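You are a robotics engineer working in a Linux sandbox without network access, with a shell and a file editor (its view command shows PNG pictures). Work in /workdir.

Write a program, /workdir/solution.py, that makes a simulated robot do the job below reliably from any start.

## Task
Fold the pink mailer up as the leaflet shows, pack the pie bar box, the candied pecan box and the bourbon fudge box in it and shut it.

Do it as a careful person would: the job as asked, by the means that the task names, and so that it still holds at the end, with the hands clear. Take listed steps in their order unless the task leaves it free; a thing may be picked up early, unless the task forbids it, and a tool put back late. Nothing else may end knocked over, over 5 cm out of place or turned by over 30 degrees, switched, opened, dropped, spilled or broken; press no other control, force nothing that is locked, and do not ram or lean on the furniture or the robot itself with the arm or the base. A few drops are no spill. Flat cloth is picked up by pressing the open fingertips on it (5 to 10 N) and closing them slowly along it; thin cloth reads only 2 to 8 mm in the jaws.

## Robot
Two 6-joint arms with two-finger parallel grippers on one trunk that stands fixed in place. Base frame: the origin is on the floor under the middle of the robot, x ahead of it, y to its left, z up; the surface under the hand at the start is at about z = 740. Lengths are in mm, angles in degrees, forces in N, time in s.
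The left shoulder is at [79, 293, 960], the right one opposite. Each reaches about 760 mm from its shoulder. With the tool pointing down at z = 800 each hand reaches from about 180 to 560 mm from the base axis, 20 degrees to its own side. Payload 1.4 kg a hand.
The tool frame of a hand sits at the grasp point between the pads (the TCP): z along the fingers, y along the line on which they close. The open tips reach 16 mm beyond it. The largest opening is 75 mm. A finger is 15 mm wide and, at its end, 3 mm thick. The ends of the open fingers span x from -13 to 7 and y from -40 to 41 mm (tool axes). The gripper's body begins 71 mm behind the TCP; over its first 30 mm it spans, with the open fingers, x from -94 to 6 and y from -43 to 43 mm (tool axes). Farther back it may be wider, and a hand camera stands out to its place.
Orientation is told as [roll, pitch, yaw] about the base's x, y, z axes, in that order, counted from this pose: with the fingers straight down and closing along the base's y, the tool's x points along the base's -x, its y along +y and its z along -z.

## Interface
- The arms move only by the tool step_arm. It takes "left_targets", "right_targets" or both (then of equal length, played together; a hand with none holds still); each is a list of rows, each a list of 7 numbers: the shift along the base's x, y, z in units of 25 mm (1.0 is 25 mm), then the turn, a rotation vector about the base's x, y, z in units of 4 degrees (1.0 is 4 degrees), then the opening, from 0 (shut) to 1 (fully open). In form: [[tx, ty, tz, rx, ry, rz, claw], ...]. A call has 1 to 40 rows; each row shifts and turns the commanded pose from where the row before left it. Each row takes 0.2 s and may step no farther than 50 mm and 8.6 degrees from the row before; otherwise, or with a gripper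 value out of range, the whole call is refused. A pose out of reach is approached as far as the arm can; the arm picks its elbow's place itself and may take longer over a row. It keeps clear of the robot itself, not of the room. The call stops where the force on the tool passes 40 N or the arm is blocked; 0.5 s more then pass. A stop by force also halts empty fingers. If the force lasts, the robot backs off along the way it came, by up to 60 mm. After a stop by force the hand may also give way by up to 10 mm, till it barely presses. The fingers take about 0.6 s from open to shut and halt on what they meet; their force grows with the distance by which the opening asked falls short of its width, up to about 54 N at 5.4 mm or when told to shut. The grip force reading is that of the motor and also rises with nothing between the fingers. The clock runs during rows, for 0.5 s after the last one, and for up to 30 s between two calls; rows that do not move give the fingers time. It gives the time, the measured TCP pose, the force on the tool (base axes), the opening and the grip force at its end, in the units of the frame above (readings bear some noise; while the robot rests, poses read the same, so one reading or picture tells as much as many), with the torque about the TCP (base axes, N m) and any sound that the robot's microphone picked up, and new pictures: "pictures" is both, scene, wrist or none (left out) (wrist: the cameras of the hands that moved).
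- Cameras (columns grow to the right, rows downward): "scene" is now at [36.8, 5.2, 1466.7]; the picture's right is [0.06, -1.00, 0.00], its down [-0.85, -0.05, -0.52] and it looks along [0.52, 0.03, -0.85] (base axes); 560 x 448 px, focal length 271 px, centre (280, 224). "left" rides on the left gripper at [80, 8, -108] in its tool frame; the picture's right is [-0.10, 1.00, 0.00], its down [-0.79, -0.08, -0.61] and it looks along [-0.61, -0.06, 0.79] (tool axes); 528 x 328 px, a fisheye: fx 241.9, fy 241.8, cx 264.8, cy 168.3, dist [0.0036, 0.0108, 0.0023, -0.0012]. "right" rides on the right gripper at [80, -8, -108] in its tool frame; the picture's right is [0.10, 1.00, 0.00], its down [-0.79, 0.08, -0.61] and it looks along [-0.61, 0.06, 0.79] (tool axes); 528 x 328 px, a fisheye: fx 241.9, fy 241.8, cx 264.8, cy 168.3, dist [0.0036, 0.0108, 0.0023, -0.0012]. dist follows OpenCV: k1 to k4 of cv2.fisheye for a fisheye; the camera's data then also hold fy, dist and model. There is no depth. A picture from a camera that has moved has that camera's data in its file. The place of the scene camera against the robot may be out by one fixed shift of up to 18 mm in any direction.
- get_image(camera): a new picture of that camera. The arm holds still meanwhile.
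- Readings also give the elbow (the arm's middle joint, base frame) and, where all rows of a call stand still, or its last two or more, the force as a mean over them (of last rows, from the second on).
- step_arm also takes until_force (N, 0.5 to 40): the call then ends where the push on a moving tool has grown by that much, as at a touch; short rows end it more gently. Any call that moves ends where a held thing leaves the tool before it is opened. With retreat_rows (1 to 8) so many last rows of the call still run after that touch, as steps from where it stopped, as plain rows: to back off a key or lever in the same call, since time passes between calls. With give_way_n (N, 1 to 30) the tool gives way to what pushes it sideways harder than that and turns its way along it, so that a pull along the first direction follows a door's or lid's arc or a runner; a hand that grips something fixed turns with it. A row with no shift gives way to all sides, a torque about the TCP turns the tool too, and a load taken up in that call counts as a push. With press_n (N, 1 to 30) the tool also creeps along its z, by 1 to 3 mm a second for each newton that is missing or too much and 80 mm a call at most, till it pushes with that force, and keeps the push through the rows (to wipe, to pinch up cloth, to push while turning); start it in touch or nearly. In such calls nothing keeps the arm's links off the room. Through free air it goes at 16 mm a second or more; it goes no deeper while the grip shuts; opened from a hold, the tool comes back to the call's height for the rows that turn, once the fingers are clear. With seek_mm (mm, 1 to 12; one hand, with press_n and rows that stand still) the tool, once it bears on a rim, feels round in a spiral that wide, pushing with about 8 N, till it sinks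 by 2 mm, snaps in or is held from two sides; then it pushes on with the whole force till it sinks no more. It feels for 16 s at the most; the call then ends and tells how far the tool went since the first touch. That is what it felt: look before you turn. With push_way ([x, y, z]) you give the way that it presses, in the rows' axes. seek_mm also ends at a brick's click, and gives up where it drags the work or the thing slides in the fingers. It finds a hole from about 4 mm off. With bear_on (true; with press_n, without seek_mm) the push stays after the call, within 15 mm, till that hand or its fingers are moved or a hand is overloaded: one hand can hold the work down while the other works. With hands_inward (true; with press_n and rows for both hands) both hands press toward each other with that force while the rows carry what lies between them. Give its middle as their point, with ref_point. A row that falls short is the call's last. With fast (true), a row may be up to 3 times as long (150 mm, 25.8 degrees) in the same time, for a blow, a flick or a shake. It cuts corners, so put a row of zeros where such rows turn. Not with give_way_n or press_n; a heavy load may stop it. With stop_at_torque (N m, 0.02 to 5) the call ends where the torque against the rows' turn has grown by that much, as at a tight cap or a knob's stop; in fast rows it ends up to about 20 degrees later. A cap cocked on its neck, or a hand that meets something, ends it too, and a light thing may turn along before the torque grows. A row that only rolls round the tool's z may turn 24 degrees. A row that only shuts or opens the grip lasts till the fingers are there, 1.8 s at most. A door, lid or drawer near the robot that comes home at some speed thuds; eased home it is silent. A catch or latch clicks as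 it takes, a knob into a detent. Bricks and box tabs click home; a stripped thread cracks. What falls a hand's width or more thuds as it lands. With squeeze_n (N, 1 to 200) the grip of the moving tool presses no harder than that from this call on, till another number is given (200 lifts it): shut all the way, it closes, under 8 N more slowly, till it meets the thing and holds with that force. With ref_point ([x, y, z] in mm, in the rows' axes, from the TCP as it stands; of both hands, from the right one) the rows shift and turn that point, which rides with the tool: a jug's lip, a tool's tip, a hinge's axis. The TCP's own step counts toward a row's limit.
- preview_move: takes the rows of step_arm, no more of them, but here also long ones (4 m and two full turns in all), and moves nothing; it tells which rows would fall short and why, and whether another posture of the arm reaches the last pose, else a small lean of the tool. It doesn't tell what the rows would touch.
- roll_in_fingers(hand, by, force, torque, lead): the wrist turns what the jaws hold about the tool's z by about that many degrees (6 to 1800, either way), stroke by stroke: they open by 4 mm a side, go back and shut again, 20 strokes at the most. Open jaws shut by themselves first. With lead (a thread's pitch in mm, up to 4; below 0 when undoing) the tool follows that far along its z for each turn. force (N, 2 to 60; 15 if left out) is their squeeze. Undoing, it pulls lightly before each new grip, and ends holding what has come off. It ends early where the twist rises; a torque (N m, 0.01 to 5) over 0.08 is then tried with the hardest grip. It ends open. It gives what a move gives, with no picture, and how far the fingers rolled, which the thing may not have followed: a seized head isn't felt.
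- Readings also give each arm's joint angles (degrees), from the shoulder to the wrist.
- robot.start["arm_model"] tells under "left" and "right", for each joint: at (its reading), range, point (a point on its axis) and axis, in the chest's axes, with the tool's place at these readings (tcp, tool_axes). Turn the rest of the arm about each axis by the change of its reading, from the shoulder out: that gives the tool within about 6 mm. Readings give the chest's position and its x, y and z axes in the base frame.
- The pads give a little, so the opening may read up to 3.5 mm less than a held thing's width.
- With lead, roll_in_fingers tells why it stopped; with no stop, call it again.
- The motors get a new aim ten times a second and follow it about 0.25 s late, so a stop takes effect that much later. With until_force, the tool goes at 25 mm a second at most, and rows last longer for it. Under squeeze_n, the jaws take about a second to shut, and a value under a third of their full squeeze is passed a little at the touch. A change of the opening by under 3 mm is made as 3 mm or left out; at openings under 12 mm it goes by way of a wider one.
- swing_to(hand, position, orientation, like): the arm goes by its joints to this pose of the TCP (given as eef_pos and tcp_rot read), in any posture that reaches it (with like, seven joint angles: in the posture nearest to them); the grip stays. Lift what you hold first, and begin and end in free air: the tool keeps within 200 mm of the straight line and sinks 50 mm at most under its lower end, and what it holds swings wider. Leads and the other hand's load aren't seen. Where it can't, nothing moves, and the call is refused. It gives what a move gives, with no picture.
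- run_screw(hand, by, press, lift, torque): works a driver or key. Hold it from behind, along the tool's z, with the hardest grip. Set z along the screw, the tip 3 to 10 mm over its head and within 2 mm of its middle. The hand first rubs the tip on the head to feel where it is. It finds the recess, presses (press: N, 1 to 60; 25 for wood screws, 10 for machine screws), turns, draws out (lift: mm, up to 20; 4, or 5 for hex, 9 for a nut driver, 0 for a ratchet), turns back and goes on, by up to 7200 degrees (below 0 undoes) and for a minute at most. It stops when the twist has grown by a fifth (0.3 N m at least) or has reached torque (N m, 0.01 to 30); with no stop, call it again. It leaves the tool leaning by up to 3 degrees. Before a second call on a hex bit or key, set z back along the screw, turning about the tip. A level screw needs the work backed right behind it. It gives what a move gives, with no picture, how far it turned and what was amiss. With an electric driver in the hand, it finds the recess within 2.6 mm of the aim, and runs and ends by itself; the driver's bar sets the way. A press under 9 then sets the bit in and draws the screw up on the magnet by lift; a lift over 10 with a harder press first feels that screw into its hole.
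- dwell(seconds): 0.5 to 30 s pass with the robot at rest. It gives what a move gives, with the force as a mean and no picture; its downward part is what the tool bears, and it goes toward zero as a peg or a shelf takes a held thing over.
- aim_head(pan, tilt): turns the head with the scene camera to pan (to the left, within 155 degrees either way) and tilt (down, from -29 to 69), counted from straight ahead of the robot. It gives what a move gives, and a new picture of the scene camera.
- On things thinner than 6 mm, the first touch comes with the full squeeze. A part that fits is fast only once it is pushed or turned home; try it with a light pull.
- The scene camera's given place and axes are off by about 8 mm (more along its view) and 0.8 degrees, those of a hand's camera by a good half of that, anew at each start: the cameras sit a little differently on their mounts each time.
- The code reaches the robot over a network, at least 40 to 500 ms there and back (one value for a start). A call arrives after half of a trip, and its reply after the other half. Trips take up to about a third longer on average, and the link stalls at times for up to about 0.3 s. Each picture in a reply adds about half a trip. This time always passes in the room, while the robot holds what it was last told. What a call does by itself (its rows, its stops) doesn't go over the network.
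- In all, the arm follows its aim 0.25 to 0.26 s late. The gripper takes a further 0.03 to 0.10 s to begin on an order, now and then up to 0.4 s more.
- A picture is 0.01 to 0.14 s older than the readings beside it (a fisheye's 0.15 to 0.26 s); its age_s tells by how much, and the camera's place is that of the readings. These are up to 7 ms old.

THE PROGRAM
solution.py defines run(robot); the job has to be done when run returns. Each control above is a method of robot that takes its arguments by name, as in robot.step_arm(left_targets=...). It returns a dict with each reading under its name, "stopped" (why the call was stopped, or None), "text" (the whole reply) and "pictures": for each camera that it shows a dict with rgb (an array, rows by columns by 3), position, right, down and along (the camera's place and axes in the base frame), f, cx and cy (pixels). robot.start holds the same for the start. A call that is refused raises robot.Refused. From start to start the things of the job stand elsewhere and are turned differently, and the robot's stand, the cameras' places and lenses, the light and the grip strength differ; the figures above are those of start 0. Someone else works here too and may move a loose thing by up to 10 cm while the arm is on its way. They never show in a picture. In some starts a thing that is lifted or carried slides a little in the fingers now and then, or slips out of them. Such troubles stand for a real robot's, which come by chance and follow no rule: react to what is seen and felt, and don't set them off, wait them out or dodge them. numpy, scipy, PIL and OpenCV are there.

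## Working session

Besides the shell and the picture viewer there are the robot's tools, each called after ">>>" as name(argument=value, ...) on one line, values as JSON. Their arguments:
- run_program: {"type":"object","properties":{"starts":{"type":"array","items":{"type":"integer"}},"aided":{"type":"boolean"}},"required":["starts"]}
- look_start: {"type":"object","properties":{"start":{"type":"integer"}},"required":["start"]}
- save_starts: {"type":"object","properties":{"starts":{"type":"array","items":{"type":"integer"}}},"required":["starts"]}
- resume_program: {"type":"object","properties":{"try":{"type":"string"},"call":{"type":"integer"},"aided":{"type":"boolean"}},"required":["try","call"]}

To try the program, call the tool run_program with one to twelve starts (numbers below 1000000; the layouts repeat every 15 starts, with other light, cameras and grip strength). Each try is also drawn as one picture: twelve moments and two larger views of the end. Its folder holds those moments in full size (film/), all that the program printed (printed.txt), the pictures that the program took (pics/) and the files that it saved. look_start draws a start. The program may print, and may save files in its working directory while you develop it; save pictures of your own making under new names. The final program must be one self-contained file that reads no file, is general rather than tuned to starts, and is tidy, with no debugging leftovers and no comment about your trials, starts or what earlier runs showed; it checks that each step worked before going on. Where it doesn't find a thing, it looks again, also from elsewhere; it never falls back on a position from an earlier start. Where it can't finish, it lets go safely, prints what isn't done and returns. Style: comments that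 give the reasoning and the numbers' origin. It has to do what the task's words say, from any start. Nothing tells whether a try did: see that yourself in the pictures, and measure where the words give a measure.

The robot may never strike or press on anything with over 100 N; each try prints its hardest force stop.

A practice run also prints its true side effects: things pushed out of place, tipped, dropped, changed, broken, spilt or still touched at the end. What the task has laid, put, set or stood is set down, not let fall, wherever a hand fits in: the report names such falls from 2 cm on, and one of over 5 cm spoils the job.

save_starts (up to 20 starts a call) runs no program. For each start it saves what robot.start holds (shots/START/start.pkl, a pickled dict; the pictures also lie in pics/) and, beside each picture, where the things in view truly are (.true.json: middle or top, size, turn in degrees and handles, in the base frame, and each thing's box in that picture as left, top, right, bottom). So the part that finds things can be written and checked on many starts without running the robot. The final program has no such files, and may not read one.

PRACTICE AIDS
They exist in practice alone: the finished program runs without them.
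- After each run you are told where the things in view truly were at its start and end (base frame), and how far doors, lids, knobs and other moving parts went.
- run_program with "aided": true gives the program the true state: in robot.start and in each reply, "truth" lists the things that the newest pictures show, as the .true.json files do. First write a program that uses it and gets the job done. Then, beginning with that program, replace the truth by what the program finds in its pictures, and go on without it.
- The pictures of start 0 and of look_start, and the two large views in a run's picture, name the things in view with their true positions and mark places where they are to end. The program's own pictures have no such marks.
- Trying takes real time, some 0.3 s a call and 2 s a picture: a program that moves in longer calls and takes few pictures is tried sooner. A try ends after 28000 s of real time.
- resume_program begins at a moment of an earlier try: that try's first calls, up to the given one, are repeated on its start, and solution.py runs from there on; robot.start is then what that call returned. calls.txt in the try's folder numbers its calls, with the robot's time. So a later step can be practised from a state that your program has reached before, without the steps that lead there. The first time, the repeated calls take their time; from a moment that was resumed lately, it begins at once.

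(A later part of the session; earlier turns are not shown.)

```bash
cd /workdir && cat src/p1.py src/p3.py
```

```text
"""Fold a flat roll-end mailer, pack three small boxes in it and shut it.

Plan
  1. Find the flat blank and use its known outline to calibrate both arms and all three cameras.
  2. Put the goods out of the way, then fold in the leaflet's order: front and back walls, ears,
     side walls with their inner walls and tabs, lid wings.
  3. Pack the goods side by side and shut the lid with wings and tuck flap inside.
After every step both hands withdraw and the three cameras measure the mailer's place and all its
creases. The next step is chosen from that measurement, so a step that failed is simply done again.

Units: mm, degrees, N. "Box frame": origin under the middle of the mailer's floor, X toward the lid,
Y to its left, Z up from the table. A side s is +1 for left and -1 for right.
"""
import collections
import contextlib
import copy
import re

import cv2
import numpy as np
from scipy.spatial.transform import Rotation

# ------------------------------------------------------------------------------------- geometry


def V(*a):
    return np.array(a, float)


def unit(v):
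    return v / np.linalg.norm(v)


def cos(a):
    return np.cos(np.radians(a))


def sin(a):
    return np.sin(np.radians(a))


def wrap(a):
    return (a + 180) % 360 - 180


def rv(*v):
    """Rotation matrix of a rotation vector in degrees."""
    return cv2.Rodrigues(np.radians(V(*v)))[0]


def to_rv(R):
    return np.degrees(Rotation.from_matrix(R).as_rotvec())


def yawed(a):
    return rv(0, 0, a)


UP = V(0, 0, 1)
DOWNWARD = np.diag([-1., 1., -1.])      # tool axes with the fingers straight down
HAND = {1: 'left', -1: 'right'}
TIP = V(1, 0, 16)                       # fingertips in the tool frame
TABLE = 740.
CARD = 2.6                              # thickness of the board


def lean(s, tilt, fwd=0, yaw=0):
    """Tool axes: turned inward by yaw, then leaning out to side s by tilt and pointing ahead by fwd."""
    return rv(-s * tilt, -fwd, 0) @ yawed(-s * yaw) @ DOWNWARD


def square(s, tilt, fwd):
    """Like lean, but the jaws close exactly across a crease that runs along X."""
    return rv(-s * tilt, 0, 0) @ rv(0, -fwd, 0) @ DOWNWARD


def _panels():
    """name: (parent, point on the hinge, direction away from it, outline), measured on the flat blank."""
    panels = {
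        'floor': (None, None, None, [(-64, -103), (64, -103), (64, 103), (-64, 103)]),
        'front': ('floor', (-64, 0), (-1, 0), [(-64, -100), (-64, 100), (-127, 100), (-127, 12), (-119, 7),
                                               (-117, 0), (-119, -7), (-127, -12), (-127, -100)]),
        'back': ('floor', (64, 0), (1, 0), [(64, -100), (127, -100), (127, 100), (64, 100)]),
        'lid': ('back', (127, 0), (1, 0), [(127, -93), (251, -93), (251, 93), (127, 93)]),
        'tuck': ('lid', (251, 0), (1, 0), [(251, -87), (290, -87), (303, -78), (308, -62), (308, 62),
                                           (303, 78), (290, 87), (251, 87)])}
    ear = [(66, 100), (125, 100), (122.5, 133), (110, 158.4), (66, 158.4)]
    wing = [(128, 92), (246.5, 92), (226, 145.5), (190, 146), (175, 142), (155, 130), (137.5, 113.5)]
    for s, side in HAND.items():
        for name, parent, y, outline in (
                ('front ear', 'front', 100, [(-x, y) for x, y in ear]),
                ('back ear', 'back', 100, ear),
                ('wing', 'lid', 92, wing),
                ('outer', 'floor', 103, [(-64, 103), (64, 103), (64, 166), (-64, 166)]),
                ('top', side + ' outer', 166, [(-62, 166), (62, 166), (62, 173), (-62, 173)]),
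                ('inner', side + ' top', 173, [(-61, 173), (61, 173), (59.5, 233.5), (-59.5, 233.5)])):
            panels[f'{side} {name}'] = (parent, (0, s * y), (0, s), [(x, s * y) for x, y in outline])
    return panels


PANELS = _panels()
NAMES = list(PANELS)
PARENT = [NAMES.index(p[0]) if p[0] else -1 for p in PANELS.values()]
HINGE = np.array([(*(p[1] or (0, 0)), 0) for p in PANELS.values()], float)
AXIS = np.array([(p[2][1], -p[2][0], 0) if p[2] else (0, 0, 0) for p in PANELS.values()], float)


class Box:
    """The mailer's state: x, y, yaw, then the angle of each panel against its parent."""

    def __init__(self, pose=(0, 0, 0)):
        self.state = np.r_[pose, np.zeros(len(NAMES) - 1)]

    def __getitem__(self, name):
        return self.state[2 + NAMES.index(name)]

    def __setitem__(self, name, angle):
        self.state[2 + NAMES.index(name)] = angle

    @property
    def pose(self):
        return self.state[:3]

    @property
    def axes(self):
        return yawed(self.state[2])

    def but(self, pose=None, **angles):
        box = copy.deepcopy(self)
        if pose is not None:
            box.state[:3] = pose
        for name, angle in angles.items():
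            box[name] = angle
        return box

    def to_base(self, p):
        return V(*self.state[:2], TABLE) + np.asarray(p, float) @ self.axes.T

    def from_base(self, p):
        return (p - V(*self.state[:2], TABLE)) @ self.axes

    def frames(self):
        """For each panel the rotation and shift that take its flat coordinates to the base frame."""
        Rs, ts = [self.axes], [self.to_base((0, 0, CARD / 2))]
        for k in range(1, len(NAMES)):
            R, t, Q = Rs[PARENT[k]], ts[PARENT[k]], rv(*AXIS[k] * self.state[2 + k])
            Rs.append(R @ Q)
            ts.append(t + R @ (HINGE[k] - Q @ HINGE[k]))
        return np.array(Rs), np.array(ts)

    def on(self, name, *p):
        """Box-frame place of the point that lies at p when the panel is flat."""
        Rs, ts = self.frames()
        k = NAMES.index(name)
        return self.from_base(Rs[k] @ V(*p) + ts[k])


class Arm:
    """Kinematics of one arm from the robot's own model."""

    def __init__(self, start, hand):
        model = start['arm_model'][hand]
        chest, origin = np.array(start['chest axes'], float).T, V(*start['chest position'])
        self.used = [i for i, r in enumerate(model['range']) if r[1] > r[0]]
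        self.q0, self.limits, points, axes = (np.array(model[k], float)[self.used]
                                              for k in ('at', 'range', 'point', 'axis'))
        self.points = points @ chest.T + origin
        self.axes = np.array([unit(chest @ a) for a in axes])
        self.p0 = chest @ model['tcp'] + origin
        self.R0 = Rotation.from_matrix(chest @ np.array(model['tool_axes']).T).as_matrix()
        self.offsets = np.zeros(6)      # true joint angles less their readings

    def fk(self, q):
        """TCP, tool axes, and a point and the direction of each joint's axis."""
        R, t, points, axes = np.eye(3), np.zeros(3), [], []
        for axis, point, angle in zip(self.axes, self.points, q - self.q0):
            points.append(R @ point + t)
            axes.append(R @ axis)
            Q = rv(*axis * angle)
            R, t = R @ Q, t + R @ (point - Q @ point)
        return R @ self.p0 + t, R @ self.R0, np.array(points), np.array(axes)

    def ik(self, p, R, q):
        """Damped least squares from q; gives the joints and the miss (mm; 1 rad counts 200 mm)."""
        for _ in range(40):
            p1, R1, points, axes = self.fk(q)
            miss = np.r_[p - p1, 200 * np.radians(to_rv(R @ R1.T))]
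            if np.linalg.norm(miss) < .05:
                break
            J = np.vstack([np.cross(axes, p1 - points).T, 200 * axes.T])
            d = np.degrees(np.linalg.solve(J.T @ J + 25 * np.eye(6), J.T @ miss))
            q = np.clip(q + d * min(1, 20 / (abs(d).max() + 1e-9)), *self.limits.T)
        return q, np.linalg.norm(miss)

    def shifted(self, p, R, q, dq):
        """The pose (p, R) near joints q after these joints have turned by dq."""
        (p1, R1), (p2, R2) = self.fk(q)[:2], self.fk(q + dq)[:2]
        return p + p2 - p1, R2 @ R1.T @ R

    def slack(self, way):
        """Degrees to the nearest joint stop in this pose, below 0 if it is out of reach.

        The elbow's last 15 degrees are not counted: a straight arm cannot push."""
        q, miss = self.ik(way.tcp(), way.R, self.q0)
        room = np.minimum(q - self.limits[:, 0], self.limits[:, 1] - q) - V(0, 0, 15, 0, 0, 0)
        return -miss if miss > 1 else room.min()


class Way:
    """A waypoint: tip place p, tool axes R, opening w, and the force F to put on the work.

    p is the place of the finger on the tool's +y or -y side (finger = 1, -1) or lies midway (0)."""

    def __init__(self, p, R, w=0., finger=0, F=(0, 0, 0)):
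        self.p, self.R, self.w, self.finger, self.F = V(*p), R, w, finger, V(*F)

    def tcp(self):
        return self.p - self.R @ (TIP + V(0, self.finger * self.w / 2, 0))

    def but(self, shift=(0, 0, 0), w=None, F=None):
        return Way(self.p + shift, self.R, self.w if w is None else w, self.finger, self.F if F is None else F)


# --------------------------------------------------------------------------------------- motion

STIFFNESS = V(300, 350, 400, 13, 15, 9)     # of the joints' servos, N m / rad, measured by pressing on the table


class Failed(Exception):
    """A step did not go as it should; the hands back out and the state is measured anew."""


class Bot:
    """The robot in calibrated coordinates, with what is known of the mailer and the goods."""

    def __init__(self, robot):
        self.robot, self.reply = robot, robot.start
        self.arm = {s: Arm(robot.start, hand) for s, hand in HAND.items()}
        self.mount = {s: np.zeros(6) for s in (1, -1, 0)}       # each camera's shift and turn; 0 is the head's
        self.box = Box()
        self.station = 0            # the box's yaw for which the tool axes given to way() hold as they are
        self.clicks = 0
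        self.aim = {s: self.read_pose(s) for s in HAND}
        self.opening = {s: min(75., self.width(s)) for s in HAND}
        self.target = {s: self.here(s) for s in HAND}
        self.busy = 1               # the hand that moved last
        self.grip_point = None      # where the holding fingertip was when the box's place was last updated
        self.goods = {}             # poses of the goods on the table
        self.brought = set()        # the goods that have been carried toward the mailer
        self.packed = {}            # poses, in the box frame, of those that lie in it
        self.latched = set()        # the sides whose tabs were heard to click
        self.tries = collections.Counter()

    def read(self, s, name):
        return np.array(self.reply[f'{HAND[s]}_{name}'], float)

    def read_pose(self, s):
        turn = Rotation.from_euler('xyz', self.read(s, 'tcp_rot'), degrees=True).as_matrix()
        return self.read(s, 'eef_pos'), turn @ DOWNWARD

    def joints(self, s):
        return self.read(s, 'joint angles')[self.arm[s].used]

    def width(self, s):
        return float(self.read(s, 'width'))

    def force(self, s):
        return self.read(s, 'ft_force')

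    def pose(self, s):
        return self.arm[s].shifted(*self.read_pose(s), self.joints(s), self.arm[s].offsets)

    def tip(self, s, finger=0):
        p, R = self.pose(s)
        return p + R @ (TIP + V(0, finger * self.width(s) / 2, 0))

    def here(self, s):
        return Way(self.tip(s), self.pose(s)[1], self.opening[s])

    def way(self, p, R, w=0., finger=0, F=(0, 0, 0)):
        """A waypoint whose place and force are given in the box frame."""
        return Way(self.box.to_base(p), yawed(self.box.pose[2] - self.station) @ R, w, finger, self.box.axes @ V(*F))

    def order(self, s, way):
        """The pose to command for a waypoint: beyond it by as much as the soft joints yield to its force."""
        arm = self.arm[s]
        q, _ = arm.ik(way.tcp(), way.R, self.joints(s))
        _, _, points, axes = arm.fk(q)
        torque = np.cross(axes, (way.p - points) / 1000) @ way.F
        return arm.shifted(way.tcp(), way.R, q, np.degrees(torque / STIFFNESS) - arm.offsets)

    def go(self, ways, step=25, turn=6, hold=0, may_stop=False, **options):
        """Moves the hands through their waypoints ({side: Way or list}) together, a row at most step mm and
        turn degrees, then holds for so many rows. Raises Failed on a stop unless may_stop."""
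        ways = {s: w if isinstance(w, list) else [w] for s, w in ways.items()}
        rows, legs = {s: [] for s in ways}, []
        self.busy = list(ways)[-1]
        for k in range(max(map(len, ways.values()))):
            leg = {s: w[min(k, len(w) - 1)] for s, w in ways.items()}
            moves = {}
            for s, way in leg.items():
                p, R = self.order(s, way)
                moves[s] = (p - self.aim[s][0], to_rv(R @ self.aim[s][1].T), self.opening[s], way.w)
                self.aim[s], self.opening[s] = (p, R), way.w
            n = max(int(max(np.linalg.norm(d) / step, np.linalg.norm(r) / turn)) + 1 for d, r, _, _ in moves.values())
            for s, (d, r, w0, w1) in moves.items():
                rows[s] += [[*d / n / 25, *r / n / 4, (w0 + (w1 - w0) * (i + 1) / n) / 75] for i in range(n)]
            legs += [leg] * n
        for s in rows:
            rows[s] += [[0] * 6 + [self.opening[s] / 75]] * hold
        legs += legs[-1:] * hold
        for first in range(0, len(legs), 40):
            call = {HAND[s] + '_targets': [[*map(float, row[:6]), float(np.clip(row[6], 0, 1))]
                                           for row in rows[s][first:first + 40]] for s in rows}
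            call.update({k: v for k, v in options.items() if k != 'pictures' or first + 40 >= len(legs)})
            self.reply = self.robot.step_arm(**call)
            self.clicks += self.reply['text'].count('click')
            stopped = self.reply['stopped'] or ('out of reach' if 'out of reach' in self.reply['text'] else '')
            done = min(first + 40, len(legs))
            if stopped:
                row = re.search(r'row (\d+)', self.reply['stopped'] or self.reply['text'])
                done = min(done, first + int(row.group(1))) if row else done
            self.target.update(legs[done - 1])
            if stopped:
                self.opening.update({s: 75 * rows[s][done - 1][6] for s in rows})
                break
        if not stopped:
            return True
        # After a stop the robot takes the poses that it has reached as its commands.
        for s in HAND if self.reply['stopped'] else ways:
            self.aim[s] = self.read_pose(s)
        if 'held thing' in stopped and not may_stop:
            # A flap that slips from between the jaws ends a call too; it is no obstacle.
            rest = [leg for k, leg in enumerate(legs[done - 1:]) if k == 0 or leg is not legs[done + k - 2]]
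            ways = {s: [leg.get(s, self.target[s]) for leg in rest] for s in HAND}
            return self.go(ways, step, turn, hold, **options)
        if not may_stop:
            raise Failed(stopped)
        return False

    def resync(self, *sides):
        """Rows are relative, and a stop leaves the command some millimetres from where it is reckoned to be.
        A swing to the reckoned pose makes it exact again. These hands must be at rest in free air."""
        for s in sides:
            (p, R), (p1, R1) = self.aim[s], self.read_pose(s)
            if np.linalg.norm(p - p1) > 3 or np.linalg.norm(to_rv(R @ R1.T)) > .9:     # more than friction leaves
                angles = Rotation.from_matrix(R @ DOWNWARD).as_euler('xyz', degrees=True)
                with contextlib.suppress(self.robot.Refused):
                    self.reply = self.robot.swing_to(hand=HAND[s], position=p.tolist(), orientation=angles.tolist(),
                                                     like=self.read(s, 'joint angles').tolist())

    def camera(self, s, picture):
        """Calibrated place and axes of the head's camera (s = 0) or of a hand's."""
        p = V(*picture['position'])
        R = Rotation.from_matrix(np.array([picture[k] for k in ('right', 'down', 'along')]).T).as_matrix()
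        if s:
            (p0, R0), (p1, R1) = self.read_pose(s), self.pose(s)
            p, R = p1 + R1 @ R0.T @ (p - p0), R1 @ R0.T @ R
        return p + R @ self.mount[s][:3], R @ rv(*self.mount[s][3:])

    def views(self):
        """The pictures of the last reply, {0: head, 1: left, -1: right}, with the robot masked out."""
        views = {}
        for s, name in ((0, 'scene'), *HAND.items()):
            picture = self.reply['pictures'].get(name)
            if picture is not None:
                views[s] = View(picture, *self.camera(s, picture))
                solids = [] if s else [PLATE]
                for k, arm in self.arm.items():
                    solids += arm_solids(arm, self.joints(k) + arm.offsets, self.width(k), k == s)
                views[s].hide(solids)
        return views
```

```bash
cd /workdir && cat src/p4.py
```

```text
# -------------------------------------------------------------------------------------- looking


def post(s):
    """Where a hand waits between steps: beside the mailer, its camera looking at it from the side."""
    return Way((385, s * 255, 960), lean(s, 30, 8, 75))


def aside(s):
    """Where an arm hides nothing of the table from the head's camera."""
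    return Way((255, s * 540, 950), lean(s, 8, 8))


def look_from(bot, place, pictures='both'):
    """Brings both hands to place(side); the two still rows let the arms settle before the pictures."""
    bot.go({s: place(s) for s in HAND}, step=40, turn=8, hold=2, pictures=pictures)
    return list(bot.views().values())


def find_blank(bot):
    """Finds the flat blank with the head's camera, turning the head if need be."""
    for pan, tilt in ((0, 58), (0, 50), (20, 58), (-20, 58), (0, 66)):
        bot.go({s: aside(s) for s in HAND}, step=40, turn=8)
        bot.reply = bot.robot.aim_head(pan=pan, tilt=tilt)
        view = bot.views()[0]
        bot.box = Box(search_pose([view], Box()))
        if fit_edges([view], bot.box, spreads(10, .01), (10, 1), (6, 4, 3, 2))[1] > .6:
            return
    raise Failed('the flat mailer is not to be seen')


# Tip x, y from the hands' midline, height, tilt, fwd, yaw: poses as varied as those of the work to come.
CALIBRATION_POSES = ((400, 170, 170, 25, 10, 20), (380, 130, 120, 25, 12, 75), (450, 140, 80, 55, 15, 85),
                     (440, 120, 70, 58, 25, 0), (340, 150, 60, 50, 5, -15), (330, 120, 70, 12, 8, 0),
                     (470, 110, 90, 5, 30, 10), (420, 140, 110, 0, 5, 80), (350, 160, 100, 40, 25, 45),
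                     (460, 170, 60, 20, 5, -20), (390, 110, 150, 45, 0, 10), (430, 120, 60, 30, 20, 55))


def calibrate(bot):
    """Finds the joints' offsets and the cameras' mounts from pictures of the flat blank.

    The read poses of the hands are off by up to 6 degrees, the folds need them within about 2 mm. Each
    picture tells how its camera must move for the blank's outline to fit; these moves are explained by six
    offsets and a mount per arm, the head camera's mount and the blank's pose (33 unknowns)."""
    for s in HAND:
        bot.arm[s].offsets = np.zeros(6)
    bot.mount = {s: np.zeros(6) for s in bot.mount}
    find_blank(bot)
    midline = np.clip(bot.box.to_base((50, 0, 0))[1], -60, 60)
    shots = [bot.reply]
    for k, (x, y, z, *angles) in enumerate(CALIBRATION_POSES):
        shift = midline + (0, 50, -50)[k % 3]
        bot.go({s: Way((x, shift + s * y, TABLE + z), lean(s, *angles), 30) for s in HAND},
               step=35, turn=8, hold=2, pictures='wrist', may_stop=True)
        shots.append(bot.reply)
    view = look_from(bot, aside, 'scene')[0]
    last, box = bot.reply, bot.box.but()
    if np.linalg.norm(search_pose([view], box)[:2] - box.pose[:2]) > 18:
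        raise Failed('the mailer was moved during the calibration')
    first = {1: 0, -1: 12, 0: 24}
    prior = np.diag(1 / np.r_[np.tile([2.5] * 6 + [4] * 3 + [.6] * 3, 2), [8] * 3, [.8] * 3, [20, 20, 3]] ** 2)
    x = np.zeros(33)
    for reaches in ((14, 8, 5, 3, 3), (6, 4, 3, 2)):
        data = []
        for bot.reply in shots:
            for s, view in bot.views().items():
                p, R, J = view.p, view.R, np.zeros((6, 33))
                if reaches[0] > 10:
                    lock_on(view, bot.box)
                info, matched = fit_edges([view], bot.box.but(), spreads(.01, .01), (15, 5), reaches)
                if matched < .6:
                    continue
                if s:
                    _, _, points, axes = bot.arm[s].fk(bot.joints(s))
                    J[:, first[s]:first[s] + 6] = np.vstack([np.radians(np.cross(axes, p - points)).T, axes.T])
                m = first[s] + 6 * abs(s)
                J[:3, m:m + 3] = J[3:, m + 3:m + 6] = R
                J[:2, 30:32] = -np.eye(2)
                J[:, 32] = -np.r_[np.radians(np.cross(UP, p - bot.box.to_base((0, 0, 0)))), UP]
                # The joints' play leaves each picture about 0.6 mm and 0.2 degrees off on its own.
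                cover = np.linalg.inv(info[-6:, -6:] + 1e-4 * np.eye(6)) + np.diag([.36] * 3 + [.04] * 3)
                data.append((s, J, np.r_[view.p - p, to_rv(view.R @ R.T)], np.linalg.inv(cover)))
        d = np.zeros(33)
        for k in range(6):
            misses = [(y - J @ d) @ W @ (y - J @ d) for _, J, y, W in data]
            rows = [(J, y, W / (1 + min(k, 1) * miss / 20)) for (_, J, y, W), miss in zip(data, misses)]
            d = np.linalg.solve(prior + sum(J.T @ W @ J for J, _, W in rows),
                                sum(J.T @ W @ y for J, y, W in rows) - prior @ x)
        x += d
        bot.box.state[:3] += d[30:]
        for s, m in first.items():
            bot.mount[s] = bot.mount[s] + d[m + 6 * abs(s):][:6]
            if s:
                bot.arm[s].offsets = bot.arm[s].offsets + d[m:m + 6]
    bot.reply = last
    agreeing = [s for (s, *_), miss in zip(data, misses) if miss < 30]
    if min(agreeing.count(s) for s in HAND) < 7:
        raise Failed('the calibration pictures disagree')


def survey(bot, *creases):
    """Measures the mailer from both posts and the head; creases names those that may be far from expected."""
    views = look_from(bot, post)
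    bot.matched, bot.box = measure(views, bot.box, creases)
    bot.box.state[2] = wrap(bot.box.state[2])
    bot.resync(*HAND)


def via(bot, s, *ways, **options):
    return bot.go({s: list(ways)}, **options)


def withdraw(bot):
    """Backs both hands out from wherever they are: along the fingers, which taper, then over the lid."""
    for s in (bot.busy, -bot.busy):
        here = bot.here(s)
        if min(np.linalg.norm(here.p - place(s).p) for place in (post, aside)) < 30:
            continue
        if here.w == 0 and holds_good(bot, s):
            lower(bot, s, here.but((TABLE + 10 - here.p[2]) * UP))
        here = bot.here(s).but(w=min(75, bot.width(s) + 8))
        via(bot, s, here, hold=2, may_stop=True, squeeze_n=200)
        via(bot, s, here.but(-110 * here.R[:, 2]), step=12, may_stop=True)
        x, y, _ = bot.tip(s)
        if s * y < 120:
            via(bot, s, Way((min(x, 360), y, 990), lean(s, 50, 10)), step=15, may_stop=True)
        via(bot, s, post(s), may_stop=True)


# ---------------------------------------------------------------------------------------- goods

WORK_ZONE = (-365, 330)         # y between which the blank and the fingers sweep the table


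def locate_goods(bot, names):
    """Finds these goods on the table with the head's camera; it looks again, farther round and with the arms
    elsewhere, for any that it misses."""
    for name in names:
        bot.goods.pop(name, None)
    for place, pan, tilt in ((aside, 22, 58), (post, 40, 52), (aside, 45, 64)):
        bot.go({s: place(s) for s in HAND}, step=40, turn=8)
        views = []
        for aim in ((pan, tilt), (-pan, tilt), (0, 58)):
            bot.reply = bot.robot.aim_head(pan=aim[0], tilt=aim[1])
            views.append(bot.views()[0])
        for name in names:
            if name not in bot.goods and (pose := find_good(views, name, bot.box)) is not None:
                bot.goods[name] = pose
        if set(names) <= set(bot.goods):
            return


def grip_way(s, pose, fwd, z=TABLE):
    """Jaws round a good that lies at pose, the tool pointing along it by fwd.

    The pads reach ahead of a leaning tip, so the tip goes 12 mm short of the middle, 10 mm over the ground."""
    Z = yawed(pose[2])
    return Way(V(*pose[:2], z) + Z @ V(-12, 0, 10), Z @ lean(s, 0, fwd), 72)


def plate_gap(arm, way):
    """How far the gripper, its camera and the wrist stay ahead of the robot's own plate."""
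    q, _ = arm.ik(way.tcp(), way.R, arm.q0)
    corners = np.vstack(arm_solids(arm, q, way.w, False)[:5])
    return corners[corners[:, 2] < PLATE[:, 2].max() + 25, 0].min() - PLATE[:, 0].max() + 10


def choose_grip(bot, pose, leans):
    """The hand, the good's pose as seen from the end that is gripped, and the lean; None if out of reach."""
    s = 1 if pose[1] > 0 else -1
    options = []
    for flip in (0, 180):
        for rank, fwd in enumerate(leans):
            way = grip_way(s, pose + (0, 0, flip), fwd)
            room = min(min(bot.arm[s].slack(w), plate_gap(bot.arm[s], w)) for w in (way, way.but(120 * UP)))
            if room > 3:
                options.append((min(room, 12) - 3 * rank, flip, fwd))
    if options:
        _, flip, fwd = max(options)
        return s, pose + (0, 0, flip), fwd


def rake(bot, pose):
    """Draws a good that no grip reaches toward the shoulder, with the fingertips behind it."""
    s = 1 if pose[1] > 0 else -1
    away = V(*pose[:2], 0) - V(*bot.arm[s].points[0, :2], 0)
    heading = np.degrees(np.arctan2(away[1], away[0]))
    u, skew = unit(away), heading - pose[2]
    edge = min(GOOD[0] / 2 / (abs(cos(skew)) + 1e-6), (GOOD[1] / 2 + 12 * abs(cos(skew))) / (abs(sin(skew)) + 1e-6))
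    for fwd in (25, 33, 40, 46):        # beyond 46 degrees the hand's camera would touch the table
        behind = Way(V(*pose[:2], TABLE + 9) + u * (edge + 16 + fwd / 4), yawed(heading) @ lean(s, 0, fwd), 20)
        if bot.arm[s].slack(behind.but(30 * UP)) > -1:
            break
    via(bot, s, behind.but(70 * UP - 60 * u), behind.but(30 * UP), may_stop=True)
    drawn = behind.but(-u * np.clip(np.linalg.norm(away) - 430, 60, 140))
    via(bot, s, behind, drawn, drawn.but(10 * u + 5 * UP), drawn.but(80 * UP + 10 * u), step=12, may_stop=True)


def pick(bot, name, leans):
    """Grips and lifts a good. Gives the hand and its lean, or None if no grip with these leans reaches it."""
    for _ in range(3):
        choice = choose_grip(bot, bot.goods[name], leans)
        if choice is None:
            return None
        s, pose, fwd = choice
        way = grip_way(s, pose, fwd)
        via(bot, s, way.but(120 * UP), way.but(60 * UP), step=35, turn=8, hold=2, pictures='wrist')
        # Someone may have moved it meanwhile, and the hand's camera sees it better anyway.
        seen = find_good([bot.views()[s]], name, bot.box)
        if seen is None:
            bot.tries['see', name] += 1
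            if bot.tries['see', name] % 2:
                raise Failed(f'the {name} box is not where it was')
            seen = pose         # the head's camera has just found it here again
        bot.goods[name] = seen
        if np.linalg.norm(seen[:2] - pose[:2]) < 25:
            break
    way = grip_way(s, V(*seen[:2], pose[2] + wrap(2 * (seen[2] - pose[2])) / 2), fwd)
    via(bot, s, way.but(30 * UP), way, step=12, hold=1, until_force=14)
    via(bot, s, way.but(w=0), hold=4, squeeze_n=16)
    convey(bot, s, way.but(35 * UP, w=0))
    return s, fwd


def holds_good(bot, s):
    return 39 < bot.width(s) < 51


def convey(bot, s, *ways, **options):
    """Moves a gripped good and checks that it is still between the jaws."""
    if not via(bot, s, *ways, may_stop=True, **options) or not holds_good(bot, s):
        raise Failed('the good is not in the hand, or it met something')


def lower(bot, s, way):
    """Lowers a gripped good to way, or until it touches down; tells whether it got there."""
    via(bot, s, way.but(-3 * UP), step=5, hold=1, may_stop=True, until_force=9)
    return bot.tip(s)[2] < way.p[2] + 9


def room_at(spot, others):
    """Least distance from these outlines to the middle third of a good that lies lengthwise at spot."""
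    return min(-cv2.pointPolygonTest(cv2.convexHull(P[:, :2].astype(np.float32)), (spot[0] + x, spot[1]), True)
               for P in others for x in (-15, 0, 15))


def in_the_way(pose):
    y = good_corners(pose)[:, 1]
    return y.max() > WORK_ZONE[0] and y.min() < WORK_ZONE[1]


def lay_aside(bot, name, s, fwd):
    """Sets the good in the hand down beside the work zone, lengthwise, with room for the open jaws (58 mm).

    The table's sides may be as near as y = 490."""
    others = outlines(bot.box) + [good_corners(pose) for other, pose in bot.goods.items() if other != name]
    spots = [V(x, s * y, 0) for y in (415, 440, 392) for x in (380, 500, 410, 440, 470, 530, 560, 350)]
    spots = [spot for spot in spots if bot.arm[s].slack(grip_way(s, spot, fwd).but(35 * UP)) > 2] or spots
    for _ in range(3):
        spot = max(spots, key=lambda spot: min(room_at(spot, others), 58))
        way = grip_way(s, spot, fwd).but(w=0)
        convey(bot, s, bot.here(s).but(max(0, TABLE + 45 - bot.tip(s)[2]) * UP), way.but(35 * UP), way.but(27 * UP), step=20)
        if lower(bot, s, way):
            break
        others.append(good_corners(spot))
    here = bot.here(s).but(w=68)
    via(bot, s, here, here, here.but(70 * UP), step=15, squeeze_n=200)


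def park(bot, name):
    held = pick(bot, name, (27, 15, 36, 4, -6))
    if held is None:
        rake(bot, bot.goods[name])
    else:
        lay_aside(bot, name, *held)


def clear_table(bot):
    """Parks every good that lies where the mailer is to be folded."""
    for _ in range(9):
        locate_goods(bot, GOODS)
        names = [name for name, pose in bot.goods.items() if in_the_way(pose)]
        if not names:
            return
        try:
            park(bot, max(names, key=lambda name: abs(bot.goods[name][1])))
        except Failed:
            withdraw(bot)


# --------------------------------------------------------------------------- moving the mailer

ACROSS = V(408, 30, -90)        # lid to the right: each long crease lies between the hands
AHEAD = V(430, 0, 0)            # lid away from the robot: each side faces a hand
NEAR = V(382, 0, 0)             # the same, with the wings in reach
SHUT = V(392, 45, -87)          # lid to the right again: one hand is before the tuck flap, one behind the lid

DRAG_SPOTS = [(x, s * y) for s in HAND for x, y in
              ((-92, 128), (92, 128), (207, 120), (280, 45), (0, 205), (0, 135), (-95, 55), (190, 45))]


def drag(bot, goal):
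    """One stroke of both fingertips pressed on the flat blank, toward the goal pose.

    Finger and table grip the card about equally, so the fingers must be far apart and on small flaps to turn
    it, and about a tenth of the turn is lost. They keep 285 mm ahead, where there is always table."""
    box = bot.box
    spots = [spot for spot in DRAG_SPOTS if spot[0] < 251 or box['tuck'] < 10]      # not on a creased tuck flap
    pivot, end = box.to_base((50, 0, 0)), Box(goal).to_base((50, 0, 0)) - (7, 0, 0)     # loaded tips creep ahead
    turns = {np.clip(1.12 * wrap(goal[2] - box.pose[2]), -most, most) for most in (75, 55, 35, 15, 0)}
    best = (-np.inf,)
    for turn, shift in [(turn, part * (end - pivot)) for turn in turns for part in (1, .6, .3)]:
        paths = np.array([[pivot + t * shift + yawed(t * turn) @ (box.to_base((*spot, CARD)) - pivot)
                           for t in np.linspace(0, 1, 9)] for spot in spots])
        usable = {s: paths[(paths[..., 0].min(1) > 285) & (paths[..., 0].max(1) < 580)
                           & (np.linalg.norm(paths[..., :2] - bot.arm[s].points[0, :2], axis=2).max(1) < 550)]
                  for s in HAND}
        for left in usable[1]:
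            for right in usable[-1]:
                apart = (left - right)[:, 1].min()
                span = min(np.linalg.norm(left[0] - right[0]), 400)
                score = abs(turn) + np.linalg.norm(shift) / 3 + span / 3 + apart / 20
                if apart > 160 and score > best[0]:
                    best = (score, {1: left, -1: right}, turn / 1.12, shift)
    if len(best) == 1:
        raise Failed('no place to press on the blank')
    _, path, turn, shift = best

    def way(s, k):
        p = path[s][k]
        return Way(p, lean(s, 8 + max(0, 100 - s * p[1]) / 8, np.interp(p[0], [400, 600], [0, 25])))

    bot.go({s: way(s, 0).but(30 * UP) for s in HAND}, step=35, turn=8)
    bot.go({s: way(s, 0).but(F=-7 * UP) for s in HAND}, step=10, hold=1)
    for s in HAND:      # each millimetre of error in height is 2 N, so the height is taken from the touch
        path[s][:, 2] = bot.tip(s)[2]
    bot.go({s: [way(s, k).but(F=5 * unit(path[s][k] - path[s][k - 1]) - 10 * UP) for k in range(1, 9)]
            for s in HAND}, step=14, hold=1)
    bot.go({s: [bot.here(s).but(z * UP) for z in (3, 45)] for s in HAND}, step=12)
    yaw = box.pose[2] + turn
    box.state[:3] = (*(pivot + shift - yawed(yaw) @ V(50, 0, 0))[:2], yaw)


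def front_grip(box, y, flip, tilt, up=38):
    """Jaws astride the front wall at Y = y, so far up the wall, leaning along it by tilt."""
    R = box.axes @ rv(0, box['front'] - 90, 0) @ rv(tilt, 0, 0) @ yawed(flip) @ DOWNWARD
    return Way(box.to_base(box.on('front', -64 - up, y, 0)), R)


def seize(bot, s, way, squeeze):
    via(bot, s, way.but(-80 * way.R[:, 2], w=40), step=35, turn=8)
    via(bot, s, way.but(w=40), step=20)
    via(bot, s, way, hold=3, squeeze_n=squeeze)
    if not 1 < bot.width(s) < 8:
        raise Failed('the front wall is not between the jaws')


def let_go(bot, s):
    here = bot.here(s).but(w=40)
    via(bot, s, here, here, here.but(-80 * here.R[:, 2]), squeeze_n=200)


def carry(bot, goal):
    """Pinches the front wall and slides the mailer as far toward the goal pose as one wrist can turn."""
    box = bot.box
    change = V(*(goal[:2] - box.pose[:2]), wrap(goal[2] - box.pose[2]))
    stages = [box.but(box.pose + t * change) for t in np.linspace(0, 1, 7)]
    options = []
    for s in HAND:
        for grip in [(s * 45, flip, tilt) for flip in (90, -90) for tilt in (0, 12, -12, 24, -24)]:
            ways = [front_grip(stage, *grip) for stage in stages]
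            room = [bot.arm[s].slack(way) if s * way.p[1] > -45 else -1
                    for way in [front_grip(box, *grip, up=118)] + ways]
            n = (np.minimum.accumulate(room) > 6).sum()
            options.append((n, min(*room[:max(n, 1)], 20) - abs(grip[2]) / 4, s, ways))
    n, _, s, ways = max(options, key=lambda option: option[:2])
    if n < 3:
        raise Failed('the front wall is out of reach')

    def overhead(way):
        """Higher than the tuck flap (230 mm), which the hand must pass; up there the wrist has to lean."""
        return Way((*way.p[:2], TABLE + 250), rv(-s * 20, -20, 0) @ way.R, 40)

    via(bot, s, post(s).but(30 * UP), overhead(ways[0]), step=35, turn=8, may_stop=True)
    seize(bot, s, ways[0], 30)
    via(bot, s, *[way.but(2 * UP) for way in ways[1:n - 1]], step=12, turn=4, hold=1)
    bot.box = stages[n - 2]
    let_go(bot, s)
    via(bot, s, overhead(bot.here(s)), post(s).but(30 * UP), step=35, turn=8, may_stop=True)
```

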